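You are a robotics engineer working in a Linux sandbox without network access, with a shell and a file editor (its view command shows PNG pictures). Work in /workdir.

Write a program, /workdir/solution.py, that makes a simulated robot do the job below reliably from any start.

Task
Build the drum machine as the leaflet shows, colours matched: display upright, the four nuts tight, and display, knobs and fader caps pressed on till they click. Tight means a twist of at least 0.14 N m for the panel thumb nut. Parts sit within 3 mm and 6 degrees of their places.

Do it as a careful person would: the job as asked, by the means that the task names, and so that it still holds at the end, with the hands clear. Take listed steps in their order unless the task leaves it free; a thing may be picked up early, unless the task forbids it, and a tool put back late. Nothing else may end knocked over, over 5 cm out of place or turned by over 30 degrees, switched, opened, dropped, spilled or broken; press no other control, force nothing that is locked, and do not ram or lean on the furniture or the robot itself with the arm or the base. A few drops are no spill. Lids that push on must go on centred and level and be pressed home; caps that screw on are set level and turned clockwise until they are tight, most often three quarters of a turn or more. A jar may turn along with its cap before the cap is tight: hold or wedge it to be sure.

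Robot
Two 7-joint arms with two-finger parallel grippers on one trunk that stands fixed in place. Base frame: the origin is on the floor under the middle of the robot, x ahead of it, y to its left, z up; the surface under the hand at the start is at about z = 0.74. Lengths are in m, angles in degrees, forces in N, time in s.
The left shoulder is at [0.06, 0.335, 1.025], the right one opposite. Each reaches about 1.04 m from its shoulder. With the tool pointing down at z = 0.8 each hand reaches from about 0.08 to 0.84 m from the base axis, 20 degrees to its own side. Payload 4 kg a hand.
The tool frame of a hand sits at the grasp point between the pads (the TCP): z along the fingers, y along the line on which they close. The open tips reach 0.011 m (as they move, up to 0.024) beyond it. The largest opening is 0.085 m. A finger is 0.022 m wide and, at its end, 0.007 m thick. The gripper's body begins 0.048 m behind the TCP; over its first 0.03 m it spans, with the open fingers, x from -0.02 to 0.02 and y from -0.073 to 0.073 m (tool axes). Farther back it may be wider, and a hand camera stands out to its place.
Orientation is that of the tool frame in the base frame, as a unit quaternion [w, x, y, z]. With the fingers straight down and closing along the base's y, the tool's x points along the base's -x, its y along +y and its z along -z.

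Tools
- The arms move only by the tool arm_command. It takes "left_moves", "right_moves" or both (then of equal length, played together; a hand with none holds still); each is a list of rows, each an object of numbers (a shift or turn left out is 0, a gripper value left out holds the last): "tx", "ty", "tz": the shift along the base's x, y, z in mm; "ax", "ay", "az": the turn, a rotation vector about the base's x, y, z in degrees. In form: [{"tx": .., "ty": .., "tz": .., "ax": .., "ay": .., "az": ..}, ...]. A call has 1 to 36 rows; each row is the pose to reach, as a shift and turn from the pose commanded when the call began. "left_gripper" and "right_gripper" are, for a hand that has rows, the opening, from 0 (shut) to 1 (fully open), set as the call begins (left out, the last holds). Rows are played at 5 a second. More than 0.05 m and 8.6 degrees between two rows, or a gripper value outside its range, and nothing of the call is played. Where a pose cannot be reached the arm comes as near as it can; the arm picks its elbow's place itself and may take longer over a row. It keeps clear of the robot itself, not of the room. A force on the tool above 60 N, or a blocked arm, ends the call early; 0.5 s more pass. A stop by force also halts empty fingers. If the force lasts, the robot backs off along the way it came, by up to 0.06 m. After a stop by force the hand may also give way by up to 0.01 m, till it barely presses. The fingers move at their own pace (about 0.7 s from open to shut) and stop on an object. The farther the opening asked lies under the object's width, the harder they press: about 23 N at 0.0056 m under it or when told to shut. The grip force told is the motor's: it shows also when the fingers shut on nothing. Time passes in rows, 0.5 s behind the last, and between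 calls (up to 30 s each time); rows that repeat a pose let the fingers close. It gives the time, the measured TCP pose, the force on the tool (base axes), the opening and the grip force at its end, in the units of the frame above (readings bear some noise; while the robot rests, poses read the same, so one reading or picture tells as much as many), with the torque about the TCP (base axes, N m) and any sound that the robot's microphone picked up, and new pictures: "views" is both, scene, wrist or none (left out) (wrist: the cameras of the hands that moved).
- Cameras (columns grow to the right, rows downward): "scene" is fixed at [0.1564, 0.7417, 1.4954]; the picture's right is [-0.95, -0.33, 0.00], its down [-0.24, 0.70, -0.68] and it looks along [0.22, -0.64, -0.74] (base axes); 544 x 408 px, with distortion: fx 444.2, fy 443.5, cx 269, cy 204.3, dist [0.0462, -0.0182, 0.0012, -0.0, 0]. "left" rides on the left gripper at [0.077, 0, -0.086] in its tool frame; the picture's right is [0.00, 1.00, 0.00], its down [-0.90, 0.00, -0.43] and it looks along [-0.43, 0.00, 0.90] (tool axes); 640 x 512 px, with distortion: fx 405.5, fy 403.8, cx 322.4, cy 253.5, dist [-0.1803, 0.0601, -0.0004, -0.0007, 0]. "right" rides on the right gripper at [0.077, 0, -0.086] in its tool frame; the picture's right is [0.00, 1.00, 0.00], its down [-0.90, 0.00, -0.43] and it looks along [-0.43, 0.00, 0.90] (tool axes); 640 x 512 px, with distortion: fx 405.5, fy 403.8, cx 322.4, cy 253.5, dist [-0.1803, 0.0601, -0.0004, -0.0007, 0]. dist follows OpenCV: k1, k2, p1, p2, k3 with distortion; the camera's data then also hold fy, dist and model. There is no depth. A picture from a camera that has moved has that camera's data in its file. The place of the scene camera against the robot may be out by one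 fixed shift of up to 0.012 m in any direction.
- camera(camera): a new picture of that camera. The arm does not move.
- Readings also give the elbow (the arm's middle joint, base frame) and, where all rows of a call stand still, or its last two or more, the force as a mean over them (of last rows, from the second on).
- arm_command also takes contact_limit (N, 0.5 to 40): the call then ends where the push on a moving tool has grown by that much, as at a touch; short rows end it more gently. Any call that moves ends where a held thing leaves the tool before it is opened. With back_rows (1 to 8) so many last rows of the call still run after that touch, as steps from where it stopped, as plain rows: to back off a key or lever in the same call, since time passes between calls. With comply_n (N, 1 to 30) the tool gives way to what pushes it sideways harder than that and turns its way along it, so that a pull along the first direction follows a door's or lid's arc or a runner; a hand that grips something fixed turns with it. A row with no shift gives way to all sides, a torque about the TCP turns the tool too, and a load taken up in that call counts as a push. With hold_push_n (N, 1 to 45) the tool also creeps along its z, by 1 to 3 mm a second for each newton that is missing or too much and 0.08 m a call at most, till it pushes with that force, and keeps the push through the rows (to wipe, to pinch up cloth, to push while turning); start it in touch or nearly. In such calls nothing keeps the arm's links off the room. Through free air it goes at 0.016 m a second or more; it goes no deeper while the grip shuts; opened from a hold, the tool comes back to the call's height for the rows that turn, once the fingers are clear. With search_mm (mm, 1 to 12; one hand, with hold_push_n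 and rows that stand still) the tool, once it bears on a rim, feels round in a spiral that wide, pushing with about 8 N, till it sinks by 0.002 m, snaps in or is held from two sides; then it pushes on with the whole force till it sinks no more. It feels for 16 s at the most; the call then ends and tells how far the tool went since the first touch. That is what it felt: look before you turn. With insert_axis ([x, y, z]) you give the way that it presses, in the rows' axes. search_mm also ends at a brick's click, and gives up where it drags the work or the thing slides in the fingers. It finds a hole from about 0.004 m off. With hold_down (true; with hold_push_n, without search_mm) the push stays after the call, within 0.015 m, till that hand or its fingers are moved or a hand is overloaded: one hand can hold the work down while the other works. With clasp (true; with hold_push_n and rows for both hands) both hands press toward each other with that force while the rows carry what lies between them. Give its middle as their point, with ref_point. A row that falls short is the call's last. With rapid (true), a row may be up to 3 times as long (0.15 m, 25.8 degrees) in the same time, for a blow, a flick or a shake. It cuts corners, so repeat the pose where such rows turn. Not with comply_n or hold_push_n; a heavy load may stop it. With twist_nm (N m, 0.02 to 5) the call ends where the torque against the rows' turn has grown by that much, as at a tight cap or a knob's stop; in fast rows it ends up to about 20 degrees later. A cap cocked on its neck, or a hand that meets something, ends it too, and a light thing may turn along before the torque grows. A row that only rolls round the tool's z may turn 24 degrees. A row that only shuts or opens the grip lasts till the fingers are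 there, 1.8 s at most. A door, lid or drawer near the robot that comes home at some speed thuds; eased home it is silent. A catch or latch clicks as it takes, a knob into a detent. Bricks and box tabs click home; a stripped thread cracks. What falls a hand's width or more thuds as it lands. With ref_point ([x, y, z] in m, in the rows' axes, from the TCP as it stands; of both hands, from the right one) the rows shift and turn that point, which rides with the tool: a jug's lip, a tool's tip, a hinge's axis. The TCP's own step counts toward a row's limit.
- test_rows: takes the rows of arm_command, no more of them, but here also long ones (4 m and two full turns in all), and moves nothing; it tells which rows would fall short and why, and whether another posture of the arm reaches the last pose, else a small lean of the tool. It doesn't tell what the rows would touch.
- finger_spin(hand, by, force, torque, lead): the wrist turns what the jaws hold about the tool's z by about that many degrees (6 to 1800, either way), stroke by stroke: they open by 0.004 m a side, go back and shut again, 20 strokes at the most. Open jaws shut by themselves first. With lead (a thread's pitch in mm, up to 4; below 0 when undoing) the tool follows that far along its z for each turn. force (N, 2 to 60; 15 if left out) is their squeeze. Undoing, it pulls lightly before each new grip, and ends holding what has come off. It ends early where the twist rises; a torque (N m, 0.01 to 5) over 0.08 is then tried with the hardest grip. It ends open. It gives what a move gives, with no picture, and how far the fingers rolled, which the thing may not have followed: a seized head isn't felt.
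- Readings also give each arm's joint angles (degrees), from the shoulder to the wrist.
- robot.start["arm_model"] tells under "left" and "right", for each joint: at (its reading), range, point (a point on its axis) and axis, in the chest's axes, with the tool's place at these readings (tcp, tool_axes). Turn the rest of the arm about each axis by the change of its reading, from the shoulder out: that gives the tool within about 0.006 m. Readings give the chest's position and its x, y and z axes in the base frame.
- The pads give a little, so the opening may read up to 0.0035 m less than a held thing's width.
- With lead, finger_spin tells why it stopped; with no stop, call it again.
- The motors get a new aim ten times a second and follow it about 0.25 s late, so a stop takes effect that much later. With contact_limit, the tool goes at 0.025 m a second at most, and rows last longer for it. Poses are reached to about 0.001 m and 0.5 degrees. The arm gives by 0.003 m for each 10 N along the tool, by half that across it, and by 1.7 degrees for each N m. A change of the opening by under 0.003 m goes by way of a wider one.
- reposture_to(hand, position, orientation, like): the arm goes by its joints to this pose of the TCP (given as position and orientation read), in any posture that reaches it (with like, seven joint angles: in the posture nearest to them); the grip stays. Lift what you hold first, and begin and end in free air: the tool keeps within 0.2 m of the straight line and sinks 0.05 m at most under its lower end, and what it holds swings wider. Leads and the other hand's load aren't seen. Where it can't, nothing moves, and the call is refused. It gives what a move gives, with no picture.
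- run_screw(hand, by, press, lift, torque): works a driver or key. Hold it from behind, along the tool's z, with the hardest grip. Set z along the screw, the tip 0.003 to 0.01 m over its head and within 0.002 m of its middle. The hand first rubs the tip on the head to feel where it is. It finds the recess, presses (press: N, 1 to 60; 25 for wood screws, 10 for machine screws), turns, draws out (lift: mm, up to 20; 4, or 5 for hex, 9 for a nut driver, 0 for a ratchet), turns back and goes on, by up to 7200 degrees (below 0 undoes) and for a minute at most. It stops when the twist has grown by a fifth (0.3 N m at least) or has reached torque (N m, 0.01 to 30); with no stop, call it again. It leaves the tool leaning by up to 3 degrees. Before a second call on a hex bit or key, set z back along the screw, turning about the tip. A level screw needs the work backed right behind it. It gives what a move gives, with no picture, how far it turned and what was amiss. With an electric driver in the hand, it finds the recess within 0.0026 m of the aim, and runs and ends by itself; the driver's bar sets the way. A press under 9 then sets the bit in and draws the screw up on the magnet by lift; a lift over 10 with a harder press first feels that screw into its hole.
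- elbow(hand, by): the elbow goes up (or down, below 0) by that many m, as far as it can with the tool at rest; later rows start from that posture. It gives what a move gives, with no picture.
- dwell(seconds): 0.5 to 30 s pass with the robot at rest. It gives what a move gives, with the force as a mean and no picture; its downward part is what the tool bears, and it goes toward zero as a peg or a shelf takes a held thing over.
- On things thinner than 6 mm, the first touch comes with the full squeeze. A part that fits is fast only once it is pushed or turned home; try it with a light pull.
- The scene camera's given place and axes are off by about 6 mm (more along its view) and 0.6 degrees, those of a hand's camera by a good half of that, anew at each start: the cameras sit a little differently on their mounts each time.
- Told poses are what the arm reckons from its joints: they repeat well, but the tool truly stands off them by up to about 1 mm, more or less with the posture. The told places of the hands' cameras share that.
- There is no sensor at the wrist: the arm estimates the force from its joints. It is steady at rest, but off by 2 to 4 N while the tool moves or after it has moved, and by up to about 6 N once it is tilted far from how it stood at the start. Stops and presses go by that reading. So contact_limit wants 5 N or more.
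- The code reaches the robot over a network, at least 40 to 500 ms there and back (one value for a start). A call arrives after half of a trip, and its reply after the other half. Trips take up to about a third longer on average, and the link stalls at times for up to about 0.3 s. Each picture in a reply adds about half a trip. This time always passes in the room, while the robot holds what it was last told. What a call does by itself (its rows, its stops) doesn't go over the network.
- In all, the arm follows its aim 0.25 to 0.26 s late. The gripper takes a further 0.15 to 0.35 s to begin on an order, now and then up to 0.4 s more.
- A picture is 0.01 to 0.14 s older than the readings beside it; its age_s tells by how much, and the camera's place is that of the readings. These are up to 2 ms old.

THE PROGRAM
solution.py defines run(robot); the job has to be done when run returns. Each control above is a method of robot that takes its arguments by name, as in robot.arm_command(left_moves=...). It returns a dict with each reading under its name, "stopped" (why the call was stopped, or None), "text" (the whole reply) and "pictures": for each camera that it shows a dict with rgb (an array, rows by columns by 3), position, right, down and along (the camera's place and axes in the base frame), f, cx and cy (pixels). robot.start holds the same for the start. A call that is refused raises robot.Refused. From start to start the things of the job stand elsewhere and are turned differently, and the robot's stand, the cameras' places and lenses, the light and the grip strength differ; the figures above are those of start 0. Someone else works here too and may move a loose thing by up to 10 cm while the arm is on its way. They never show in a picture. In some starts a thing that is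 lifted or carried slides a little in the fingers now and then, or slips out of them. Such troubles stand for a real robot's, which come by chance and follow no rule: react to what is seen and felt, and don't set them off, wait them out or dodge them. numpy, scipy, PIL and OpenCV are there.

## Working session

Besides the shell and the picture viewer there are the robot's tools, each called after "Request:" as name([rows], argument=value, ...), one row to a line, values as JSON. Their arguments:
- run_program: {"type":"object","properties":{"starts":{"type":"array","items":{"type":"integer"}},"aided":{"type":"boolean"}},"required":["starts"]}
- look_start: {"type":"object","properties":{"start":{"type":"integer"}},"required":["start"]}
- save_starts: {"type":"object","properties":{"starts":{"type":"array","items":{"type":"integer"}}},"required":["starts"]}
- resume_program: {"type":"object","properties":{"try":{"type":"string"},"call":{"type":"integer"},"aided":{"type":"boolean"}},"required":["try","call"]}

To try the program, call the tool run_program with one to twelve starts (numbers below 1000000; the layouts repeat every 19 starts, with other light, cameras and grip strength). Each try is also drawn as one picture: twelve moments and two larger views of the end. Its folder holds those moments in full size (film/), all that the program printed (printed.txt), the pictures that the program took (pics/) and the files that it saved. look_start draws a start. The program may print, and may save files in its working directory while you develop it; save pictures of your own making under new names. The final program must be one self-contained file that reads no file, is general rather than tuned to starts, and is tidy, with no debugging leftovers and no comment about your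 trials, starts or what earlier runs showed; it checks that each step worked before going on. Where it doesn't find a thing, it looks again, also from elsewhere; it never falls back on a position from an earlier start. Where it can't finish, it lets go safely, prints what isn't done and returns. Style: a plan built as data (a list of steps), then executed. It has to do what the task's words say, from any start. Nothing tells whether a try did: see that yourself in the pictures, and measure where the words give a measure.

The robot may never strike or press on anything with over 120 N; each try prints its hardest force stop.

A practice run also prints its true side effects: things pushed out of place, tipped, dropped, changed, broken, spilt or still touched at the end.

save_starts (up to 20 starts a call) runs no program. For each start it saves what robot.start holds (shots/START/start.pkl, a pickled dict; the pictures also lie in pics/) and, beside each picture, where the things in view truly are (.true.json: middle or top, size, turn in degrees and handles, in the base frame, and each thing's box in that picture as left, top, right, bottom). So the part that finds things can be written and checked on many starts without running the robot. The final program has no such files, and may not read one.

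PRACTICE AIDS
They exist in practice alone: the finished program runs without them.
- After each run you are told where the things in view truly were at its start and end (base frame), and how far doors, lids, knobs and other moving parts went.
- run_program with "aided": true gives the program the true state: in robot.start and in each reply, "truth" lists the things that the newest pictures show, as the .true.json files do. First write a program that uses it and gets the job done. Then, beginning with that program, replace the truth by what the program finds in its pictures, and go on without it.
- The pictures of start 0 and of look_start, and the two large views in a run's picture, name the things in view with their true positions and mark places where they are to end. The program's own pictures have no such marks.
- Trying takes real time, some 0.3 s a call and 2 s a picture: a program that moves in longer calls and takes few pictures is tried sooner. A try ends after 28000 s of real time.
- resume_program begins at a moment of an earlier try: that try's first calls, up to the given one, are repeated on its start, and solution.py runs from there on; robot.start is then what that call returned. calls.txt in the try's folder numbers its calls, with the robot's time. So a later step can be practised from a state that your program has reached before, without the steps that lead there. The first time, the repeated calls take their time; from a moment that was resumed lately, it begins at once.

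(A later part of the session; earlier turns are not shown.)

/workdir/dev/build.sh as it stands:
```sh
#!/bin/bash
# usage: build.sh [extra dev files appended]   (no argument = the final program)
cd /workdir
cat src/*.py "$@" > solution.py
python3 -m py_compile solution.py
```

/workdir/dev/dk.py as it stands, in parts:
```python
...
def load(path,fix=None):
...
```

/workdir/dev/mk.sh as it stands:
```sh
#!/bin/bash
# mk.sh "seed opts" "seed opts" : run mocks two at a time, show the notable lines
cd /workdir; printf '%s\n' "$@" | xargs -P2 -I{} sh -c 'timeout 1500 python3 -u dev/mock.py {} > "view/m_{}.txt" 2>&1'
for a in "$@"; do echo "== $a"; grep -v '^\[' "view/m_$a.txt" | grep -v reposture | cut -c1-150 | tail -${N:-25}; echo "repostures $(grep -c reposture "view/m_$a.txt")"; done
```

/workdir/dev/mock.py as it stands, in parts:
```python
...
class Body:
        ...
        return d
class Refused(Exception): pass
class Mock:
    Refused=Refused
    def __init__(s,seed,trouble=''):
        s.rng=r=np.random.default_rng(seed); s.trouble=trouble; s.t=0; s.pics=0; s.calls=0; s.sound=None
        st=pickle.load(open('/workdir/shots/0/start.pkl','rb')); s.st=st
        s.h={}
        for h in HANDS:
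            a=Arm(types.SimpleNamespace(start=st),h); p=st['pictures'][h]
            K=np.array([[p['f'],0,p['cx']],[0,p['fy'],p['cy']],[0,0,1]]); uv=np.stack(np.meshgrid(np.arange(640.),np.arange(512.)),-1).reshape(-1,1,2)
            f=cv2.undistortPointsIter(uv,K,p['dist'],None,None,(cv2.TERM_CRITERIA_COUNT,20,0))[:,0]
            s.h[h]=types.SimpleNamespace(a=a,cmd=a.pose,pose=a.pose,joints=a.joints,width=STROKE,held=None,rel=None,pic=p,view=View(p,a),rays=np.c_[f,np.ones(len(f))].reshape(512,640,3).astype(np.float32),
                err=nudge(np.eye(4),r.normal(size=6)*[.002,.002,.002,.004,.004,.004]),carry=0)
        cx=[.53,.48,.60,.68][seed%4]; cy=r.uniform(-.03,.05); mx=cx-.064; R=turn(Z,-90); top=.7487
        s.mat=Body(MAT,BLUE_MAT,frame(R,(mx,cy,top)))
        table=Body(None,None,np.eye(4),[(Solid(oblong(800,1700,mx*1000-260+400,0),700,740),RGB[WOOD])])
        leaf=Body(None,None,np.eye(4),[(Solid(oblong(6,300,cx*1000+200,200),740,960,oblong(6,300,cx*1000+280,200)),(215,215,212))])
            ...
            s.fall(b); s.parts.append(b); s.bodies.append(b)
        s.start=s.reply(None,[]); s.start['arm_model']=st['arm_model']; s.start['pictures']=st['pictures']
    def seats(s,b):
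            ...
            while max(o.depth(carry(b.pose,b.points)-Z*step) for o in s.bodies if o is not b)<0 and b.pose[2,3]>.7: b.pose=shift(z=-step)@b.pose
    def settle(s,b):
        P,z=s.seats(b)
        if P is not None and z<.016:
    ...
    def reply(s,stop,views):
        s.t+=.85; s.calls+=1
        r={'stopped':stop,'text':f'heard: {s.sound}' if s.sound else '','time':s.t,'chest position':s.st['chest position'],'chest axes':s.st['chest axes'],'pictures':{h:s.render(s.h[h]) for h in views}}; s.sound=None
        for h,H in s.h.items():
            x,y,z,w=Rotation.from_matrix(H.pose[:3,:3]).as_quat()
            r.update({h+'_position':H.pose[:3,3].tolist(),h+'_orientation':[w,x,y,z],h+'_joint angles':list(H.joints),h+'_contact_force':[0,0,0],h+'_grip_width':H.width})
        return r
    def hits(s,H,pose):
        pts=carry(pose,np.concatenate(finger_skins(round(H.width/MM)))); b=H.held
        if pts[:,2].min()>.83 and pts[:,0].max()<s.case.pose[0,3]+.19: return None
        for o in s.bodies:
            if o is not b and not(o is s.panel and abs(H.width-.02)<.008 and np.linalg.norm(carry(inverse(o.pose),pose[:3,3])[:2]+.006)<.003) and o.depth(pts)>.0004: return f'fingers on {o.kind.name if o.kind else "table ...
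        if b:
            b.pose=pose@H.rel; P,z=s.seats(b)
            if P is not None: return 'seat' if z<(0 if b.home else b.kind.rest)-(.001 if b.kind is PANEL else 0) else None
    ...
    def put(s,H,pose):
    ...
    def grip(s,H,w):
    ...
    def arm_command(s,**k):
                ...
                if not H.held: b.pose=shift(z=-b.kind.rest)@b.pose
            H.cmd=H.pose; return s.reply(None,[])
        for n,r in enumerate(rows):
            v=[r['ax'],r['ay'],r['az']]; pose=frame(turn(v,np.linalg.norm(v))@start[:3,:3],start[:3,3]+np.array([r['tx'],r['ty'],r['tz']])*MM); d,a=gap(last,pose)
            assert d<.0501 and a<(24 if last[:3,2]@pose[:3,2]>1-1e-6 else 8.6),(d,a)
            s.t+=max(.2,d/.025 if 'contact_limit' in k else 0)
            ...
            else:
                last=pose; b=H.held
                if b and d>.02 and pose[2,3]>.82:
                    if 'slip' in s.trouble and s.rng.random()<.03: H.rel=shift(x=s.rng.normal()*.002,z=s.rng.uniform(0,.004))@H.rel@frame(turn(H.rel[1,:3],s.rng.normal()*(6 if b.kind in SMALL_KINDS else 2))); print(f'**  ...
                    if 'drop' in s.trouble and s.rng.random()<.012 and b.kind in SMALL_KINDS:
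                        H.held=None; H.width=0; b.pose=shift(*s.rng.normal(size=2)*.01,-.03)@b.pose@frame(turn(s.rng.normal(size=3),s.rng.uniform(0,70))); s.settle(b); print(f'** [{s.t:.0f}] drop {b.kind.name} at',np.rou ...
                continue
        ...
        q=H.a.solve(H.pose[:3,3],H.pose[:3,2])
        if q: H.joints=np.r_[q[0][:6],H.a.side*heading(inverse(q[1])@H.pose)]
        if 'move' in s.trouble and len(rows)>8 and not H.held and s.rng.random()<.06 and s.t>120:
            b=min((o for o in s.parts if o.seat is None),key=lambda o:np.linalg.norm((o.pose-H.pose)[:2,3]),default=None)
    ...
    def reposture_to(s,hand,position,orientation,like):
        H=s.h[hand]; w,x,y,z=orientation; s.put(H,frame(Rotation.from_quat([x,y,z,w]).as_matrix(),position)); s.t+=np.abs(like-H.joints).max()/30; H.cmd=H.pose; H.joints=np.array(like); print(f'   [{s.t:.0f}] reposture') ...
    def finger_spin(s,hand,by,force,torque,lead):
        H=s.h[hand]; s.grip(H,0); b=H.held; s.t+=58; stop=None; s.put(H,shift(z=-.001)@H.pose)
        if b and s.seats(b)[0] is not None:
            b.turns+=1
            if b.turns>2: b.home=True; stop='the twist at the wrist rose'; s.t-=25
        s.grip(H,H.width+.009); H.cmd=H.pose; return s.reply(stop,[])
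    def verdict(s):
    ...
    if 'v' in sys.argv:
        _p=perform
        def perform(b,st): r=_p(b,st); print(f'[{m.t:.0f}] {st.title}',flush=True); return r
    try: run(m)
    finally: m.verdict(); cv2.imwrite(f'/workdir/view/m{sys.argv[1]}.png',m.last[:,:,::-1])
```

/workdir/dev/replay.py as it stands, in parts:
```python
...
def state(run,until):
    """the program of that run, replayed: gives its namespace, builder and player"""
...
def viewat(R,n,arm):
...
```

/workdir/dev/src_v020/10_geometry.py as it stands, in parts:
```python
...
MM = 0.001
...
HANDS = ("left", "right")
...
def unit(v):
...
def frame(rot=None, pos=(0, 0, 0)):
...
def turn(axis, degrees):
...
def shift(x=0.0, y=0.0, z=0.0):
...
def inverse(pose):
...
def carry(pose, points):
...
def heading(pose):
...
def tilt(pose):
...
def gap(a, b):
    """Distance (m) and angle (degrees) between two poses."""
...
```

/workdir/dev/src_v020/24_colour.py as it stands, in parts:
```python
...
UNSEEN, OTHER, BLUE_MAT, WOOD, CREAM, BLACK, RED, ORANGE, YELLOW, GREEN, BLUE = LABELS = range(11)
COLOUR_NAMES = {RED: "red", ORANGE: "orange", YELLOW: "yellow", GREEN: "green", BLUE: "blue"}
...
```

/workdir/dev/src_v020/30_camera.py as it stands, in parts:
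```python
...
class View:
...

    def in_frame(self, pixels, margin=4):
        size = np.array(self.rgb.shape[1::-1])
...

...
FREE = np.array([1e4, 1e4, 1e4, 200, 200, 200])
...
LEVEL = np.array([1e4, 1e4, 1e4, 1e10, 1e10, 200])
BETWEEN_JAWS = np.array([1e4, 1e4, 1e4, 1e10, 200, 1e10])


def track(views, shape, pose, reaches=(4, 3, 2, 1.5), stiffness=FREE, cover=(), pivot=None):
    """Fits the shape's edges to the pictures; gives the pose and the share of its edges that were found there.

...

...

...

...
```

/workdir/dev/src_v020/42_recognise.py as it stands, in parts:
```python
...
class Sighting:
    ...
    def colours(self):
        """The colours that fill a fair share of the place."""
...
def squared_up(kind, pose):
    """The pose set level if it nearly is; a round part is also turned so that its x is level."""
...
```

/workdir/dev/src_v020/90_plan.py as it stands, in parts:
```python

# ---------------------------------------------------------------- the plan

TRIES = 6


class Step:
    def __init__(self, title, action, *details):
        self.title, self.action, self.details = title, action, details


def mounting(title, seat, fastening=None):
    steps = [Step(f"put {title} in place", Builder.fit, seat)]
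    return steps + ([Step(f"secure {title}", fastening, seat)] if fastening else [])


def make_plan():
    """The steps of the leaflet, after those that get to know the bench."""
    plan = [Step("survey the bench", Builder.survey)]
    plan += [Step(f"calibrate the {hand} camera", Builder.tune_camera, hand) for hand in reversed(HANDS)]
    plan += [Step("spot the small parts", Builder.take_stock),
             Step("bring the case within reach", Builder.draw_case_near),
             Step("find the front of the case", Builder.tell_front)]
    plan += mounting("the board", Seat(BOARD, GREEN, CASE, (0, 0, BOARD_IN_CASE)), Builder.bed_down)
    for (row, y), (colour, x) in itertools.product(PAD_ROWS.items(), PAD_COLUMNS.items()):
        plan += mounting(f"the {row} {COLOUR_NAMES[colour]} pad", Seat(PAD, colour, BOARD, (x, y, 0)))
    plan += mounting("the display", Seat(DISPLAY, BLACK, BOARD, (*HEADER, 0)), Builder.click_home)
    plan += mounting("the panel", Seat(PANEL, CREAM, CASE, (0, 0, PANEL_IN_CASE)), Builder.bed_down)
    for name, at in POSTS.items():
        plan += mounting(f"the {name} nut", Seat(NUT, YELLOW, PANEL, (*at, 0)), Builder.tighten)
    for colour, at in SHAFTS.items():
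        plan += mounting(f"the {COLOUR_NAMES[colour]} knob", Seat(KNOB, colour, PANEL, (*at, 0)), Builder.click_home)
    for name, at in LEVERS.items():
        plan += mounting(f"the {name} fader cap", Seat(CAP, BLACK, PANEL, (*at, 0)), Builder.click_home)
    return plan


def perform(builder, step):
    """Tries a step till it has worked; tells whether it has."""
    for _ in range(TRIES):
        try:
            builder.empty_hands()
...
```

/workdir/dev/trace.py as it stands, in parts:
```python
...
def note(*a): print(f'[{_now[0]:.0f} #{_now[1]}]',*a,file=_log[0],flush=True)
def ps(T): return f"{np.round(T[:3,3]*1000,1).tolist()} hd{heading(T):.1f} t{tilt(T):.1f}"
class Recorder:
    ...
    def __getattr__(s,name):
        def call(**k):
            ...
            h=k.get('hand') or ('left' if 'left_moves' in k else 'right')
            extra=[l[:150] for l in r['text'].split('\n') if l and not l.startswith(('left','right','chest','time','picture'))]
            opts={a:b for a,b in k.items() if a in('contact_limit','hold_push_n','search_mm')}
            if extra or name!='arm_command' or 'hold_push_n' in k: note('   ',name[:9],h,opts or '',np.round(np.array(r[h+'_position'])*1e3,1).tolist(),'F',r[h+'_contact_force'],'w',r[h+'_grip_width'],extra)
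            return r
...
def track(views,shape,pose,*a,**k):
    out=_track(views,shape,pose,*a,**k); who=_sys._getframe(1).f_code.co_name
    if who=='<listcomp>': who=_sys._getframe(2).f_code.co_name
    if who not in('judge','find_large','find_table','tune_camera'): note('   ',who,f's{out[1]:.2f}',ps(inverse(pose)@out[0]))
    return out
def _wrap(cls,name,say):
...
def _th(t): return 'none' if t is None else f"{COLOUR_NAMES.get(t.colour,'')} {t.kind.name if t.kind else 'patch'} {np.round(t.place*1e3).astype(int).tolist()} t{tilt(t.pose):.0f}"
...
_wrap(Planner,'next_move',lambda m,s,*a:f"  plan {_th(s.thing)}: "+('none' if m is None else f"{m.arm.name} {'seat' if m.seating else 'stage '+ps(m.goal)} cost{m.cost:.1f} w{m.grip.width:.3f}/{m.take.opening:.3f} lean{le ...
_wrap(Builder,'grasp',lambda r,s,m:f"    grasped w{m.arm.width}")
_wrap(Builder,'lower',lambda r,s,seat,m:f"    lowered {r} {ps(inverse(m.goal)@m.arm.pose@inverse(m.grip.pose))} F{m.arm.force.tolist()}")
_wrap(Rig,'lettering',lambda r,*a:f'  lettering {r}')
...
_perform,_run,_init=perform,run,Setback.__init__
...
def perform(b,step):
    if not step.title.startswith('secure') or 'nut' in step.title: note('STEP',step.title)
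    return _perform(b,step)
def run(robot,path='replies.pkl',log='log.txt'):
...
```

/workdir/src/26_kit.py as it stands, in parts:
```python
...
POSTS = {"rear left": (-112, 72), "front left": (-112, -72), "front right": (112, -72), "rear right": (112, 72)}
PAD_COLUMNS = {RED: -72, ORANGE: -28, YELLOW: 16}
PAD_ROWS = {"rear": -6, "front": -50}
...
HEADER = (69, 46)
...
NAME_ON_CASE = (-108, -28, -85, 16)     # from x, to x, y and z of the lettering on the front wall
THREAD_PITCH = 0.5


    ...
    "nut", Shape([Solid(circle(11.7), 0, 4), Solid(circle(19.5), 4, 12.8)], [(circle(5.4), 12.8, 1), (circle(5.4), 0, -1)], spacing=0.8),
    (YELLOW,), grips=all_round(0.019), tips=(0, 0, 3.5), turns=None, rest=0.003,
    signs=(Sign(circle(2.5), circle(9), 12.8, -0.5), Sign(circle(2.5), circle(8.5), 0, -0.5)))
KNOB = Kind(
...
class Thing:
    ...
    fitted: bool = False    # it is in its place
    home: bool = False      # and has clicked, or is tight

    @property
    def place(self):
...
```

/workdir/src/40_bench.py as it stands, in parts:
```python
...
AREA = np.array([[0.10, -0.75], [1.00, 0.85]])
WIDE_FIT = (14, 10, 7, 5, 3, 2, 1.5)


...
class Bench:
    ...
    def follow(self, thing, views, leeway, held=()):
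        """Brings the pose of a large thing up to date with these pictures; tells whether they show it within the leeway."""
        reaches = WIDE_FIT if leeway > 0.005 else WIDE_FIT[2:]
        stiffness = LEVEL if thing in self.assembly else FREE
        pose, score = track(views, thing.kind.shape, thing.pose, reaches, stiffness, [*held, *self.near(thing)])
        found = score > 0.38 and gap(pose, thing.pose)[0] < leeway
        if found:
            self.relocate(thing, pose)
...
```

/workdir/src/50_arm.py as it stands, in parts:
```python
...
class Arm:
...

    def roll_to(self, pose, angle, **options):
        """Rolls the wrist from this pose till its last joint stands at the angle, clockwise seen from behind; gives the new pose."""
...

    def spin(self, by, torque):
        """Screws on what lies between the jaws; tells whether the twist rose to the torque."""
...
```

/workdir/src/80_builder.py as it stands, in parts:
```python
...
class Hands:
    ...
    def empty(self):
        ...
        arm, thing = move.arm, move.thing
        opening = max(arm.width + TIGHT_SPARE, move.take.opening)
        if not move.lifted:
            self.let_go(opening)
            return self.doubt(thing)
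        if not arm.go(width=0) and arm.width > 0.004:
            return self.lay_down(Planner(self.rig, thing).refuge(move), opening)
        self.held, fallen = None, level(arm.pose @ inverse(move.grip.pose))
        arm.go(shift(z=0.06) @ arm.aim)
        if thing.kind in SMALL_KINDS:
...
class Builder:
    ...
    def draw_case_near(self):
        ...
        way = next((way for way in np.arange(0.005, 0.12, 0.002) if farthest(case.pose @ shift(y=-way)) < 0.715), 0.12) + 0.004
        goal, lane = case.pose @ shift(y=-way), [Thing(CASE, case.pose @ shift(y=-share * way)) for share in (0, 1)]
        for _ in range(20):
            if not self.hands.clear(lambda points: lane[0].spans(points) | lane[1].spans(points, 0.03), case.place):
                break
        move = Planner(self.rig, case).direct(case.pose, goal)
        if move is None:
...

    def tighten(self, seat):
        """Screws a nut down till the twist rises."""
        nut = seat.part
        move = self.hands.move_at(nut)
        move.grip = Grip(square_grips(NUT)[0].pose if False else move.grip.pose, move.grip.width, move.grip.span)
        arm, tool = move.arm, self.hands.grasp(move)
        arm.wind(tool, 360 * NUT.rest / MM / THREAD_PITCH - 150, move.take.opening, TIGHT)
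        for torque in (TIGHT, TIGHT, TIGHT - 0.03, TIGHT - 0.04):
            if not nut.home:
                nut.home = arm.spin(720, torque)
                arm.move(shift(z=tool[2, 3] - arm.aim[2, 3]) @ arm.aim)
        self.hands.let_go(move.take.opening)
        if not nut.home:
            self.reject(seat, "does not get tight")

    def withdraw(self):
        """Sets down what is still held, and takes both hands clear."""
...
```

```bash
cd /workdir && python3 - <<'E'
def sub(path,old,new,count=1):
    s=open(path).read(); assert old in s,(path,old[:60]); open(path,'w').write(s.replace(old,new,count))
p='src/50_arm.py'
s=open(p).read()
a=s.index('    def roll_to('); b=s.index('    def spin(')
s=s[:a]+'''    def roll(self, by, **options):
        """Rolls the tool about its z, clockwise as seen from behind; gives the reason for a stop, or None."""
        count = int(abs(by) / 21) + 1
        return self.go(*(self.aim @ frame(turn(Z, by * (k + 1) / count)) for k in range(count)), **options)

    def stroke(self, opening, torque):
        """Turns what lies between the jaws as far as the wrist goes; gives the angle, or 0 if it resists."""
        self.move(width=opening)
        self.roll(-ROLL_END - self.side * self.joints[6])
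        self.move(width=0)
        by = min(ROLL_END - self.side * self.joints[6], 2 * ROLL_END)
        return 0 if self.roll(by, twist_nm=torque) else by

'''+s[b:]
open(p,'w').write(s)

p='src/30_camera.py'
sub(p,'''    def in_frame(self, pixels, margin=4):''','''    def aside(self, kind, pose, meant):
        """The way from where a part is meant to be to this pose, less the line of sight, along which one picture tells little."""
        way, sight = carry(pose - meant, kind.middle), unit(carry(meant, kind.middle) - self.eye)
        return way - sight * (sight @ way)

    def in_frame(self, pixels, margin=4):''')
sub(p,'''BETWEEN_JAWS = np.array([1e4, 1e4, 1e4, 1e10, 200, 1e10])
''','''BETWEEN_JAWS = np.array([1e4, 1e4, 1e4, 1e10, 200, 1e10])
WIDE_FIT, CLOSE_FIT = (14, 10, 7, 5, 3, 2, 1.5), (6, 4, 3, 2, 1.5)
''')
sub(p,'def track(views, shape, pose, reaches=(4, 3, 2, 1.5), stiffness=FREE','def track(views, shape, pose, reaches, stiffness=FREE')
sub('src/40_bench.py','WIDE_FIT = (14, 10, 7, 5, 3, 2, 1.5)\n','')

p='src/26_kit.py'
sub(p,'''turns=None, rest=0.003,
''','''turns=None, rest=0.003, thumb=(0, 0, 12.8),
''')
sub(p,'''    home: bool = False      # and has clicked, or is tight
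''','''    home: bool = False      # and has clicked, or is tight
    turned: float = 0.0     # by how many degrees it has been screwed on
''')
sub(p,'THREAD_PITCH = 0.5\n','THREAD_PITCH, THREAD_TURNS = 0.5, 6\nTIGHT, BARELY_TIGHT = 0.2, 0.16         # N m\n')

p='src/80_builder.py'
s=open(p).read()
a=s.index('    def tighten('); b=s.index('    def withdraw(')
s=s[:a]+'''    def tighten(self, seat):
        """Runs a nut down in long strokes, and screws it on from there till the twist rises."""
        nut, thread, move = seat.part, 360 * THREAD_TURNS, self.hands.move_at(seat.part)
        arm, tool, stroke = move.arm, self.hands.grasp(move), 360
        while stroke > 180 and nut.turned + 2 * ROLL_END < thread - 90:
            stroke = arm.stroke(move.take.opening, TIGHT)
            nut.turned += stroke
        while not nut.home and nut.turned < 2.2 * thread:
            arm.move(shift(z=tool[2, 3] - arm.aim[2, 3]) @ arm.aim)
            nut.home = arm.spin(450, TIGHT if nut.turned < thread + 450 else BARELY_TIGHT)
            nut.turned += 450
        self.hands.let_go(move.take.opening)
        if not nut.home and self.hands.press(nut, arm, 8) > JAMMED:
            self.reject(seat, "does not take the thread")

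'''+s[b:]
open(p,'w').write(s)
sub(p,'''        opening = max(arm.width + TIGHT_SPARE, move.take.opening)
        if not move.lifted:
            self.let_go(opening)
            return self.doubt(thing)
        if not arm.go(width=0) and arm.width > 0.004:
            return self.lay_down(Planner(self.rig, thing).refuge(move), opening)
''','''        if not move.lifted:
            self.let_go(move.take.opening)
            return self.doubt(thing)
        arm.go(width=0)
        if arm.width > 0.004:
            return self.lay_down(Planner(self.rig, thing).refuge(move), move.take.opening)
''')
sub(p,'''        goal, lane = case.pose @ shift(y=-way), [Thing(CASE, case.pose @ shift(y=-share * way)) for share in (0, 1)]
        for _ in range(20):
            if not self.hands.clear(lambda points: lane[0].spans(points) | lane[1].spans(points, 0.03), case.place):
                break
''','''        goal = case.pose @ shift(y=-way)
        lane = partial(Thing(CASE, goal @ shift(y=-0.012)).spans, margin=0.028)
        for _ in range(20):
            if not self.hands.clear(lane, case.place):
                break
''')

open('src/90_plan.py','w').write('''

# ---------------------------------------------------------------- the plan

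TRIES = 10


class Step:
    """What is done in one go, and begun anew after a setback. Each action is called with the builder."""

    def __init__(self, title, *actions):
        self.title, self.actions = title, actions


def mounting(title, seat, before=None, after=None):
    actions = [before, partial(Builder.fit, seat=seat), after and partial(after, seat=seat)]
    return Step(f"fit the {title}", *filter(None, actions))


def make_plan():
    """The steps of the leaflet, after those that get to know the bench."""
    plan = [Step("survey the bench", Builder.survey)]
    plan += [Step(f"calibrate the {hand} camera", partial(Builder.tune_camera, hand=hand)) for hand in reversed(HANDS)]
    plan += [Step("spot the small parts", Builder.take_stock),
             Step("make the case ready", Builder.draw_case_near, Builder.tell_front),
             mounting("board", Seat(BOARD, GREEN, CASE, (0, 0, BOARD_IN_CASE)), Builder.draw_case_near, Builder.bed_down)]
    plan += [mounting(f"{row} {COLOUR_NAMES[colour]} pad", Seat(PAD, colour, BOARD, (x, y, 0)))
             for row, y in PAD_ROWS.items() for colour, x in PAD_COLUMNS.items()]
    plan += [mounting("display", Seat(DISPLAY, BLACK, BOARD, (*HEADER, 0)), after=Builder.click_home),
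             mounting("panel", Seat(PANEL, CREAM, CASE, (0, 0, PANEL_IN_CASE)), after=Builder.bed_down)]
    plan += [mounting(f"{name} nut", Seat(NUT, YELLOW, PANEL, (*at, 0)), after=Builder.tighten) for name, at in POSTS.items()]
    plan += [mounting(f"{COLOUR_NAMES[colour]} knob", Seat(KNOB, colour, PANEL, (*at, 0)), after=Builder.click_home)
             for colour, at in SHAFTS.items()]
    plan += [mounting(f"{name} fader cap", Seat(CAP, BLACK, PANEL, (*at, 0)), after=Builder.click_home) for name, at in LEVERS.items()]
    return plan


def perform(builder, step):
    """Tries a step till it has worked; tells whether it has."""
    for _ in range(TRIES):
        try:
            builder.hands.empty()
            for action in step.actions:
                action(builder)
            return True
        except Setback as setback:
            print(f"{step.title}: {setback}")
    return False


def run(robot):
    builder, plan = Builder(robot), make_plan()
    left = list(itertools.dropwhile(partial(perform, builder), plan))
    builder.withdraw()
    print("Not done: " + "; ".join(step.title for step in left) if left else "The drum machine is built.")
''')
E
cat > /tmp/t1.py <<'E'
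import sys; sys.path.insert(0,'/workdir/dev')
from replay import *
m,b,p=state('020_start10',211)
R=p.R
print([ (n,list(R.all[n]['pictures'])) for n in range(186,211) if R.all[n]['pictures']])
oa=b.rig.arms[1]
# new arms
class Rb: start=R[0]
arms={h:Arm(Rb,h) for h in HANDS}
for n in range(1,211):
    for a in arms.values(): a.read(R.all[n])
for h,o in zip(HANDS,b.rig.arms): arms[h].mount_error=o.mount_error; arms[h].cast=o.cast
case=b.bench.large[m.CASE].pose; panel=b.bench.large[m.PANEL].pose; board=b.bench.large[m.BOARD].pose
print(ps(case),ps(panel))
for ns,dz in (((201,202,203),.0143),((208,209,210),0)):
    V=[viewat(R,n,arms['right']) for n in ns]
    P,s=track(V,PANEL.shape,shift(z=dz)@panel,WIDE_FIT)
    for d in ((0,0,0),(.003,-.002,0),(-.003,.003,.001)):
      for reaches in (WIDE_FIT,WIDE_FIT[2:]):
        C,sc=track(V,CASE.shape,shift(*d)@case,reaches,LEVEL,[Thing(PANEL,P),Thing(BOARD,board)])
        print(ns,round(s,2),round(sc,2),ps(inverse(C)@P))
E
python3 /tmp/t1.py
```

```text
bring the case within reach: the case is still too far away
put the board in place: the board is not in its place
[(188, ['right']), (189, ['right']), (190, ['right']), (191, ['right']), (192, ['right']), (196, ['right']), (197, ['right']), (200, ['right']), (201, ['right']), (202, ['right']), (203, ['right']), (204, ['right']), (208, ['right']), (209, ['right']), (210, ['right'])]
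[624.64  -6.19 747.62] hd -88.60 tilt 0.00 [624.49  -6.25 776.93] hd -88.50 tilt 0.00
(201, 202, 203) 0.87 0.9 [-1.25 -0.38 43.8 ] hd -0.24 tilt 0.08
(201, 202, 203) 0.87 0.9 [-1.25 -0.37 43.8 ] hd -0.24 tilt 0.08
(201, 202, 203) 0.87 0.99 [-3.01  2.63 49.4 ] hd -0.27 tilt 0.08
(201, 202, 203) 0.87 0.94 [-2.99 -0.37 49.3 ] hd -0.26 tilt 0.08
(201, 202, 203) 0.87 0.9 [-1.25 -0.37 43.79] hd -0.24 tilt 0.08
(201, 202, 203) 0.87 0.9 [-1.25 -0.38 43.8 ] hd -0.24 tilt 0.08
(208, 209, 210) 0.87 0.8 [ 2.000e-02 -3.000e-02  2.952e+01] hd -0.03 tilt 0.04
(208, 209, 210) 0.87 0.79 [ 2.000e-02 -3.000e-02  2.952e+01] hd -0.03 tilt 0.04
(208, 209, 210) 0.87 0.8 [ 2.000e-02 -3.000e-02  2.952e+01] hd -0.03 tilt 0.04
(208, 209, 210) 0.87 0.79 [ 2.000e-02 -2.400e-01  2.945e+01] hd -0.05 tilt 0.04
(208, 209, 210) 0.87 0.8 [ 2.000e-02 -2.000e-02  2.952e+01] hd -0.03 tilt 0.04
(208, 209, 210) 0.87 0.79 [ 2.000e-02 -2.000e-02  2.952e+01] hd -0.03 tilt 0.04
```

```bash
cd /workdir && python3 - <<'E'
def sub(path,old,new,count=1):
    s=open(path).read(); assert old in s,(path,old[:60]); open(path,'w').write(s.replace(old,new,count))
sub('src/40_bench.py','''        reaches = WIDE_FIT if leeway > 0.005 else WIDE_FIT[2:]
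        stiffness = LEVEL if thing in self.assembly else FREE
        pose, score = track(views, thing.kind.shape, thing.pose, reaches, stiffness, [*held, *self.near(thing)])
        found = score > 0.38 and gap(pose, thing.pose)[0] < leeway
''','''        reaches, standing = WIDE_FIT if leeway > 0.005 else WIDE_FIT[2:], thing in self.assembly
        pose, score = track(views, thing.kind.shape, thing.pose, reaches, LEVEL if standing else FREE, [*held, *self.near(thing)])
        found = score > 0.38 and gap(pose, thing.pose)[0] < leeway and not (standing and abs(pose[2, 3] - thing.pose[2, 3]) > 0.0035)
''')
p='dev/trace.py'
sub(p,"('contact_limit','hold_push_n','search_mm')}","('contact_limit','hold_push_n','search_mm','twist_nm')}")
sub(p,"extra=[l[:150] for","extra=[l.replace(' (left hand)','').replace(' (right hand)','').replace('the force on the tool changed by as much as was asked','touch').split('; the comm')[0][:110] for")
sub(p,"or 'hold_push_n' in k: note(","or 'hold_push_n' in k or 'twist_nm' in k: note(")
sub(p,"'w',r[h+'_grip_width'],extra)","'w',r[h+'_grip_width'],*(['Tz',r.get(h+'_ft_torque',[0]*3)[2],'j7',round(r[h+'_joint angles'][6])] if 'twist_nm' in k else []),extra)")
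sub(p,"    if who=='<listcomp>': who=_sys._getframe(2).f_code.co_name\n","    if who=='<listcomp>': who=_sys._getframe(2).f_code.co_name\n    if who=='follow': who=_sys._getframe(2).f_code.co_name+'>deck'\n")
sub(p,"_wrap(Builder,'grasp',lambda r,s,m:f\"    grasped w{m.arm.width}\")","_wrap(Hands,'grasp',lambda r,s,m:f\"    grasped w{m.arm.width}\")\n_wrap(Hands,'press',lambda r,s,*a:f'    pressed {r*1e3:.1f}')\n_wrap(Hands,'grip_seen',lambda r,s,v:f'    in hand {ps(s.held.grip.pose@inverse(r))}')\n_wrap(Builder,'looks_seated',lambda r,*a:'' if r else '    does not look seated')\n_wrap(Planner,'removal',lambda m,s:f'  removal {_th(s.thing)}: '+(ps(m.goal) if m else 'none'))")
sub(p,"lambda r,s,seat,m:f\"    lowered {r} {ps(inverse(m.goal)@","lambda r,s,seat,m,spin:f\"    lowered {r} {ps(inverse(seat.pose(s.bench)@spin)@")
sub(p,"    if not step.title.startswith('secure') or 'nut' in step.title: note('STEP',step.title)\n    return _perform(b,step)","    note('STEP',step.title)\n    return _perform(b,step)")
sub(p,"if who not in('judge',","if who not in('judge','grip_seen',")

p='dev/mock.py'
sub(p,"r={'stopped':stop,'text':f'heard: {s.sound}' if s.sound else ''","r={'stopped':stop,'text':(f'heard: {s.sound}\\n' if s.sound else '')+(stop or '')")
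sub(p,"r.update({h+'_position':H.pose[:3,3].tolist()","r.update({h+'_position':(H.pose[:3,3]-H.bias).tolist()")
sub(p,".004]),carry=0)",".004]),carry=0,bias=np.r_[r.normal(size=2)*.0008,0])\n            s.h[h].cmd=s.h[h].pose=shift(*s.h[h].bias)@a.pose")
sub(p,"s.start['pictures']=st['pictures']","s.start['pictures']={h:dict(st['pictures'][h],position=np.array(st['pictures'][h]['position'])+s.h[h].bias) for h in HANDS}")
sub(p,"s.put(H,frame(Rotation.from_quat([x,y,z,w]).as_matrix(),position))","s.put(H,frame(Rotation.from_quat([x,y,z,w]).as_matrix(),position+H.bias))")
sub(p,"            H.cmd=H.pose; return s.reply(None,[])\n        for n,r","            H.cmd=H.pose if 'search_mm' in k else H.pose@shift(z=.0005*k['hold_push_n']); H.lag=inverse(H.cmd)@H.pose; return s.reply(None,[])\n        if len(rows)==1 and h+'_gripper' in k and not any(abs(v)>1e-6 for v in rows[0].values()): s.t+=.2; return s.reply(None,[h] if k.get('views') else [])\n        last=H.pose if gap(H.pose,H.cmd)[0]>.002 else last; lagged=gap(H.pose,H.cmd)[0]>.002\n        for n,r")
sub(p,"assert d<.0501 and a<","assert d<(.07 if lagged else .0501) and a<")
sub(p,"                last=pose; b=H.held\n","                b=H.held\n                if b and b.kind is NUT and b.seat is not None and s.seats(b)[0] is not None:\n                    b.turns+=heading(inverse(last)@pose)\n                    if b.turns>2180: b.home=True; stop='the twist rose'; print('!! own stroke hit the end'); break\n                last=pose\n")
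sub(p,"""                    if 'drop' in s.trouble and s.rng.random()<.012 and b.kind in SMALL_KINDS:
""","""                    if 'big' in s.trouble and b.kind in RAILS and s.rng.random()<.12:
                        H.held=None; H.width=0; b.pose=shift(*s.rng.normal(size=2)*.004,-.03)@b.pose@frame(turn(Z,s.rng.normal()*4)); s.topple(b); print(f'** [{s.t:.0f}] drop {b.kind.name} at',np.round(b.pose[:3,3],3),round(tilt(b.pose))); stop='the held thing left the tool'; break
                    if 'drop' in s.trouble and s.rng.random()<(.06 if 'many' in s.trouble else .012) and b.kind in SMALL_KINDS:
""")
sub(p,"s.settle(b); print(f'** [{s.t:.0f}] drop {b.kind.name} at',np.round(b.pose[:3,3],3),round(tilt(b.pose))); stop='left the tool'","s.topple(b); print(f'** [{s.t:.0f}] drop {b.kind.name} at',np.round(b.pose[:3,3],3),round(tilt(b.pose))); stop='the held thing left the tool'")
sub(p,"    def settle(s,b):\n","""    def topple(s,b): topple(b,[o for o in s.bodies if o is not b],s.rng); b.seat=None
    def settle(s,b):
""")
sub(p,"class Refused(Exception): pass\n","""class Refused(Exception): pass
def heightmap(bodies,c,r):
    n=int(2*r/.0005); Hm=np.full((n,n),.74,np.float32); low=c[:2]-r
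    for C in sorted((carry(o.pose,x.corners) for o in bodies for x in o.solids),key=lambda C:C[:,2].max()):
        cv2.fillConvexPoly(Hm,cv2.convexHull((16*(C[:,1::-1]-low[::-1])/.0005).astype(np.int32)),float(C[:,2].max()),shift=4)
    return lambda P:Hm[tuple(np.clip(((P[:,:2]-low)/.0005).round().astype(int),0,n-1).T)]
def topple(b,others,rng):
    \"\"\"lets the body sink to a local minimum of its height\"\"\"
    mid=b.kind.core; c=carry(b.pose,mid); R=b.pose[:3,:3]; under=heightmap(others,c,b.kind.size.max()*.7+.03); P=b.points-mid; big=b.kind in RAILS
    def z(c,R): Q=P@R.T+np.r_[c[:2],0]; return (under(Q)-Q[:,2]).max()
    best=z(c,R)
    for step in np.repeat([8,5,3,1.5,.5],150):
        w=rng.normal(size=3)*[1,1,.1 if big else .5]; R2=turn(w,step*rng.random()*(.4 if big else 1))@R; d=rng.normal(size=3)*step*.00008; z2=z(c+d,R2)
        if z2<best-.35*np.linalg.norm(d[:2]): best,R,c=z2,R2,c+d
    b.pose=frame(R,np.r_[c[:2],best+.0001]-R@mid)
""")
sub(p,"""        H=s.h[hand]; s.grip(H,0); b=H.held; s.t+=58; stop=None; s.put(H,shift(z=-.001)@H.pose)
        if b and s.seats(b)[0] is not None:
            b.turns+=1
            if b.turns>2: b.home=True; stop='the twist at the wrist rose'; s.t-=25
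""","""        H=s.h[hand]; s.grip(H,0); b=H.held; s.t+=30; stop=None
        if b and s.seats(b)[0] is not None:
            b.turns+=by
            if b.turns>2180: b.home=True; stop='the twist at the wrist rose'
""")
sub(p,"        if q: H.joints=np.r_[q[0][:6],H.a.side*heading(inverse(q[1])@H.pose)]\n","        if q: H.joints=np.r_[q[0][:6],H.a.side*heading(inverse(q[1])@H.pose)]\n")
sub(p,"        _p=perform\n        def perform(b,st): r=_p(b,st); print(f'[{m.t:.0f}] {st.title}',flush=True); return r\n    try: run(m)","        exec(open('/workdir/dev/trace.py').read())\n    try: run(m,None,f'/workdir/view/log_{\" \".join(sys.argv[1:])}.txt') if 'v' in sys.argv else run(m)")
E
dev/build.sh && N=30 dev/mk.sh "0 v" "3 v slip drop move big"
```

```text
== 0 v
The drum machine is built.
time 1647.421168198392
END t=1647 calls=388 pics=165 cpu=103 bad=[]
repostures 2
== 3 v slip drop move big
** [976] moved nut
fit the front left nut: the nut is not where it was
** [1014] moved nut
fit the front left nut: the grip did not take
** [1288] moved nut
** [1339] moved fader cap
** [1634] slip nut
fit the rear right nut: the nut has slid in the fingers
   [1644] nut on mat at [ 0.496 -0.022  0.779]
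   [1645] nut on mat at [ 0.496 -0.022  0.779]
** [1677] moved knob
fit the yellow knob: the knob is not where it was
** [1945] moved knob
fit the green knob: the grip did not take
** [2011] slip knob
fit the blue knob: the knob has slid in the fingers
   [2021] knob on mat at [ 0.496 -0.09   0.777]
** [2042] slip knob
** [2100] moved fader cap
** [2119] drop fader cap at [ 0.495 -0.117  0.749] 0
fit the left fader cap: what the hand held has slipped out
** [2176] moved fader cap
fit the middle fader cap: the fader cap is not where it was
** [2210] slip fader cap
fit the middle fader cap: the fader cap has slid in the fingers
   [2226] fader cap on mat at [ 0.496 -0.102  0.78 ]
   [2227] fader cap on mat at [ 0.496 -0.102  0.78 ]
The drum machine is built.
time 2349.1999999999107
END t=2349 calls=618 pics=295 cpu=166 bad=[]
repostures 0
```

```bash
cd /workdir
tail -25 runs/020_start3/log.txt | cut -c1-200; grep -n "plan\|STEP" runs/020_start8/log.txt | tail -12 | cut -c1-200; wc -l runs/020_start*/calls.txt
cat > dev/conv.py <<'E'
from replay import *
import time
KINDS={k.name:k for k in SMALL_KINDS+(CASE,BOARD,PANEL,MAT)}
def convert(run,until):
    m,b,p=state(run,until)
    class Rb: start=p.start
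    rig=Rig(Rb); B,O=rig.bench,b.bench
    def th(t): return Thing(KINDS[t.kind.name] if t.kind else None,t.pose,t.colour,t.breadth,t.fitted,t.home)
    B.mat,B.ends,B.clutter=th(O.mat),O.ends,O.clutter
    B.large={KINDS[k.name]:th(t) for k,t in O.large.items()}; B.rests={KINDS[k.name]:Thing(RAILS[KINDS[k.name]],t.pose) for k,t in O.rests.items()}
    B.parts=[th(t) for t in O.parts]
    rig.parked={rig.arms[1]}
    return rig
if __name__=='__main__':
    for run,n in (('020_start3',int(sys.argv[1])),('020_start8',int(sys.argv[2])),('020_start10',283),('020_start0',60)):
        rig=convert(run,n); B=rig.bench
        def d(t): return (t.kind and t.kind.name,t.pose,t.colour,t.breadth,t.fitted,t.home)
        pickle.dump(dict(mat=d(B.mat),ends=B.ends,clutter=B.clutter,large=[d(t) for t in B.large.values()],rests={k.name:t.pose for k,t in B.rests.items()},parts=[d(t) for t in B.parts]),open(f'/workdir/dev/bench_{run}.pkl','wb'))
E
```

```text
[564 #191]     sight_deck s0.81 [0.2, -0.2, 0.2] hd-0.0 t0.0
[568 #193]     grasped w0.02
[631 #194]     finger_sp left  [700.6, 109.9, 805.7] F [-0.7, 1.1, 0.2] w 0.0297 ['fingers rolled: 900.0', 'strokes: 6']
[703 #195]     finger_sp left  [700.9, 110.3, 803.5] F [-2.2, -0.4, -0.2] w 0.0297 ['fingers rolled: 900.0', 'strokes: 6']
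[753 #196]     finger_sp left  [700.7, 110.3, 802.3] F [-0.8, -0.8, -0.7] w 0.0304 ['fingers rolled: 394.0', 'strokes: 5', 'stopped: the twist at the wrist rose to the torque asked for']
[756 #198] STEP put the front left nut in place
[765 #200]     seen 2v at [338, 69, 749]: 1.58 e0.48 yellow nut [340, 68, 745] t178 | 1.39 e0.54 yellow nut [340, 68, 741] t5
[765 #200]   plan yellow nut [340, 68, 745] t178: none
[772 #202]     seen 2v at [340, 24, 749]: 1.82 e0.64 blue knob [340, 24, 748] t1 | 1.39 e0.81 blue knob [340, 24, 746] t179
[772 #202]   plan yellow nut [340, 68, 745] t178: none
[775 #203]     sight_loose s0.67 [0.2, 0.1, -0.0] hd4.1 t0.0
[779 #205]     grasped w0.0172
[788 #210]   plan yellow nut [340, 68, 745] t178: none
[788 #210] !! SETBACK there is no room for the fingers
[788 #210]   plan yellow nut [340, 68, 745] t178: none
[788 #210] !! SETBACK there is no room for the fingers
[788 #210]   plan yellow nut [340, 68, 745] t178: none
[788 #210] !! SETBACK there is no room for the fingers
[788 #210]   plan yellow nut [340, 68, 745] t178: none
[788 #210] !! SETBACK there is no room for the fingers
[788 #210]   plan yellow nut [340, 68, 745] t178: none
[788 #210] !! SETBACK there is no room for the fingers
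[788 #210]   plan yellow nut [340, 68, 745] t178: none
[788 #210] !! SETBACK there is no room for the fingers
[795 #211] END cpu 27
71:[430 #111]   plan red pad [441, 251, 758] t0: left seat cost0.9 w0.026/0.034 lean0
80:[469 #121] STEP put the front orange pad in place
82:[479 #123]   plan orange pad [336, 465, 751] t0: left seat cost1.6 w0.026/0.034 lean0
91:[503 #132] STEP put the front yellow pad in place
93:[513 #134]   plan yellow pad [358, 395, 757] t35: none
95:[522 #136]   plan yellow pad [358, 395, 757] t35: none
98:[546 #144]   plan yellow pad [358, 395, 757] t35: none
100:[546 #144]   plan yellow pad [358, 395, 757] t35: none
102:[546 #144]   plan yellow pad [358, 395, 757] t35: none
104:[546 #144]   plan yellow pad [358, 395, 757] t35: none
106:[546 #144]   plan yellow pad [358, 395, 757] t35: none
108:[546 #144]   plan yellow pad [358, 395, 757] t35: none
  351 runs/020_start0/calls.txt
  426 runs/020_start10/calls.txt
  211 runs/020_start3/calls.txt
  145 runs/020_start8/calls.txt
 1133 total
```

```bash
cd /workdir && python3 dev/conv.py 203 137 2>&1 | tail -5
cat > dev/mc.py <<'E'
"""planner Monte-Carlo"""
import sys; sys.path.insert(0,'/workdir/dev')
from mock import *
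KINDS={k.name:k for k in SMALL_KINDS+(CASE,BOARD,PANEL,MAT)}
def ps(T): return f"{np.round(T[:3,3]*1000).astype(int).tolist()} t{tilt(T):.0f}"
def loadrig(run):
    w=pickle.load(open(f'/workdir/dev/bench_{run}.pkl','rb')); rig=Rig(types.SimpleNamespace(start=pickle.load(open('/workdir/shots/0/start.pkl','rb')))); B=rig.bench
    def th(t): return Thing(KINDS.get(t[0]),*t[1:])
    B.mat,B.ends,B.clutter=th(w['mat']),w['ends'],w['clutter']; B.large={KINDS[t[0]]:th(t) for t in w['large']}; B.rests={KINDS[k]:Thing(RAILS[KINDS[k]],p) for k,p in w['rests'].items()}; B.parts=[th(t) for t in w['parts']]; rig.parked={rig.arms[1]}
    return rig
def chain(rig,thing,seat,verbose=True):
    out=[]; start=thing.pose
    for n in range(5):
        t=time.time(); m=Planner(rig,thing).next_move(seat); bold=''
        if m is None: m=Planner(rig,thing,bold=True).next_move(seat); bold='B'
        if m is None: out.append(f'NONE({time.time()-t:.1f}s)'); break
        out.append(f"{bold}{m.arm.name[0]} lean{lean_of(thing.pose@m.grip.pose):.0f}>"+('seat' if m.seating else f"{lean_of(m.goal@m.grip.pose):.0f} {ps(m.goal)}")+f"({time.time()-t:.1f}s)")
        if m.seating: break
        low=carry(m.goal,thing.kind.shape.corners)[:,2].min(); thing.pose=squared_up(thing.kind,shift(z=rig.bench.mat.pose[2,3]-low)@m.goal)
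    thing.pose=start
    return out
if __name__=='__main__':
    for run,kind,base,at in (('020_start3',NUT,PANEL,(-112,-72,0)),('020_start8',PAD,BOARD,(16,-50,0)),('020_start10',NUT,PANEL,(112,72,0))):
        rig=loadrig(run); B=rig.bench
        for p in B.parts:
            if p.kind is kind and not p.fitted: print(run,ps(p.pose),chain(rig,p,B.large[base].pose@shift(*np.array(at)*MM)))
        print([(p.kind and p.kind.name,np.round(p.place*1e3).astype(int).tolist()) for p in B.parts if not p.fitted])
E
python3 dev/mc.py
```

```text
put the board in place: stopped in row 19 (left hand): the held thing left the tool; the commanded pose is now the measured one
put the front red pad in place: stopped in row 12 (right hand): the held thing left the tool; the commanded pose is now the measured one
bring the case within reach: the case is still too far away
put the board in place: the board is not in its place
put the rear red pad in place: the pad is not in its place
020_start3 [340, 68, 751] t178 ['l lean2>0 [412, 22, 762] t180(0.4s)', 'l lean45>45 [415, 12, 762] t90(0.6s)', 'l lean45>45 [412, 2, 753] t0(0.2s)', 'l lean0>seat(0.1s)']
[(None, [370, -148, 755]), (None, [391, -304, 758]), (None, [462, -206, 758]), (None, [541, -128, 758]), (None, [494, -146, 758]), (None, [457, -55, 758]), (None, [398, -253, 758]), (None, [346, 170, 749]), ('knob', [475, 49, 758]), ('nut', [340, 68, 745]), ('knob', [340, 24, 748])]
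020_start8 [364, 395, 749] t35 ['Bl lean5>30 [412, 190, 749] t0(0.2s)', 'Bl lean0>seat(0.0s)']
[(None, [329, 155, 749]), (None, [408, -210, 758]), (None, [481, -129, 758]), (None, [335, -102, 749]), (None, [405, -265, 758]), (None, [492, 423, 758]), (None, [441, 15, 758]), (None, [450, 144, 758]), (None, [402, 87, 758]), (None, [342, 69, 749]), (None, [348, 34, 749]), ('pad', [358, 395, 757]), ('nut', [407, 390, 755])]
[(None, [432, -152, 749]), (None, [472, -351, 756]), (None, [423, -341, 749]), (None, [485, -101, 758]), (None, [804, 15, 749]), (None, [505, -25, 758]), ('knob', [512, -191, 757]), (None, [479, -265, 758])]
```

```bash
cd /workdir && python3 - <<'E'
s=open('dev/trace.py').read()
s=s.replace("    return _perform(b,step)","    ok=_perform(b,step)\n    if not ok: note('FAILED STEP',step.title); print('FAILED STEP',step.title)\n    return ok or any(w in step.title for w in ('pad','nut','knob','cap','display'))")
open('dev/trace.py','w').write(s)
E
dev/build.sh dev/trace.py
cat > dev/mc2.py <<'E'
from mc import *
rng=np.random.default_rng(int(sys.argv[2])); run=sys.argv[1]
rig=loadrig(run); B=rig.bench; deck=B.deck
seats={PAD:(BOARD,(16,-50,0)),DISPLAY:(BOARD,(*HEADER,0)),NUT:(PANEL,(112,-72,0)),KNOB:(PANEL,(*SHAFTS[GREEN],0)),CAP:(PANEL,(*LEVERS['middle'],0))}
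for p in B.parts:
    if p.fitted and p.kind is PAD:
        p.pose=min((B.large[BOARD].pose@shift(x*MM,y*MM) for x,y in STEMS),key=lambda P:gap(P,p.pose)[0])
B.parts=[p for p in B.parts if p.fitted]
others=[types.SimpleNamespace(pose=t.pose,solids=t.kind.shape.solids) for t in [B.mat,*B.rests.values(),*B.known()]]
for n in range(int(sys.argv[3])):
    kind=rng.choice([PAD,PAD,DISPLAY] if deck.kind is BOARD else [NUT,KNOB,CAP])
    where=n%3
    at=carry(deck.pose,np.r_[rng.uniform(-1,1,2)*[.12,.08],0]) if where==0 else carry(deck.pose,np.r_[rng.uniform(-1,1,2)*[.16,.13],0]) if where==1 else np.r_[rng.uniform(.29,.6),rng.uniform(-.45,.45),0]
    b=Body(kind,kind.colours[0],frame(Rotation.random(random_state=rng).as_matrix() if n%2 else turn(rng.normal(size=3),rng.uniform(0,40))@turn(Z,rng.uniform(0,360)),(*at[:2],.85))); topple(b,others,rng)
    t=Thing(kind,squared_up(kind,b.pose),kind.colours[0]); B.parts.append(t); base,s=seats[kind]
    out=chain(rig,t,B.large[base].pose@shift(*np.array(s)*MM)); B.parts.remove(t)
    print('ok  ' if 'seat' in out[-1] else 'FAIL',len(out),kind.name,np.round(carry(inverse(deck.pose),t.place)*1e3).astype(int).tolist(),f't{tilt(t.pose):.0f}',ps(t.pose),out,flush=True)
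E
(python3 dev/mc2.py 020_start8 1 240 > view/mc8.txt 2>&1 &); (python3 dev/mc2.py 020_start3 1 240 > view/mc3.txt 2>&1 &); sleep 20; cut -c1-170 view/mc8.txt view/mc3.txt | head -20
```

```text
ok   1 pad [113, -53, 26] t37 [654, 237, 781] t37 ['l lean37>seat(0.1s)']
ok   1 pad [-48, 118, -4] t0 [470, 83, 749] t0 ['l lean0>seat(0.0s)']
ok   1 pad [208, 110, -4] t0 [488, 339, 749] t0 ['l lean0>seat(0.0s)']
ok   3 display [58, 17, 13] t167 [574, 186, 784] t167 ['l lean32>45 [452, 55, 767] t90(0.3s)', 'l lean45>45 [420, 22, 752] t0(0.1s)', 'l lean0>seat(0.0s)']
ok   2 pad [-55, -124, -8] t19 [708, 68, 745] t19 ['l lean4>22 [452, 22, 749] t0(0.1s)', 'l lean0>seat(0.0s)']
ok   2 display [-319, 145, -3] t90 [430, -195, 760] t90 ['l lean45>45 [412, -62, 753] t0(0.2s)', 'l lean0>seat(0.0s)']
ok   1 pad [105, -2, 15] t18 [596, 228, 768] t18 ['l lean18>seat(0.0s)']
ok   2 display [99, 59, 18] t90 [540, 220, 781] t90 ['l lean45>45 [444, 74, 752] t0(0.1s)', 'l lean0>seat(0.0s)']
ok   2 pad [-497, 168, -12] t0 [402, -364, 740] t0 ['r lean0>0 [412, -122, 749] t0(0.1s)', 'l lean0>seat(0.0s)']
ok   3 pad [97, 20, 14] t100 [566, 217, 779] t100 ['l lean3>7 [456, 64, 765] t90(0.4s)', 'l lean45>45 [420, 26, 749] t0(0.1s)', 'l lean0>seat(0.0s)']
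ok   1 pad [132, 40, 21] t0 [555, 260, 773] t0 ['l lean0>seat(0.0s)']
ok   2 pad [-220, 177, 0] t100 [411, -93, 765] t100 ['r lean48>52 [412, -30, 749] t0(0.1s)', 'l lean0>seat(0.0s)']
ok   1 pad [93, 59, 10] t0 [534, 221, 763] t0 ['Bl lean0>seat(0.2s)']
FAIL 1 pad [-129, -63, 21] t173 [647, -7, 794] t173 ['NONE(0.1s)']
ok   2 display [-486, 243, -14] t0 [327, -350, 740] t0 ['r lean0>0 [412, -118, 749] t0(0.1s)', 'l lean0>seat(0.0s)']
ok   3 pad [55, -57, 21] t107 [648, 189, 787] t107 ['l lean17>15 [461, 67, 765] t90(0.4s)', 'l lean45>45 [420, 18, 749] t0(0.1s)', 'l lean0>seat(0.0s)']
FAIL 1 display [-67, 26, 10] t9 [562, 61, 765] t9 ['NONE(0.4s)']
ok   3 pad [-252, 43, 16] t100 [529, -131, 780] t100 ['l lean3>7 [435, -47, 765] t90(0.3s)', 'l lean45>45 [416, -14, 749] t0(0.1s)', 'l lean0>seat(0.0s)']
ok   2 pad [59, -58, 22] t39 [644, 181, 777] t39 ['l lean24>45 [456, 62, 749] t0(0.1s)', 'l lean0>seat(0.0s)']
ok   3 pad [-104, 103, 0] t100 [478, 18, 765] t100 ['r lean10>0 [423, 1, 765] t90(0.5s)', 'l lean45>45 [412, 2, 749] t0(0.1s)', 'l lean0>seat(0.0s)']
```

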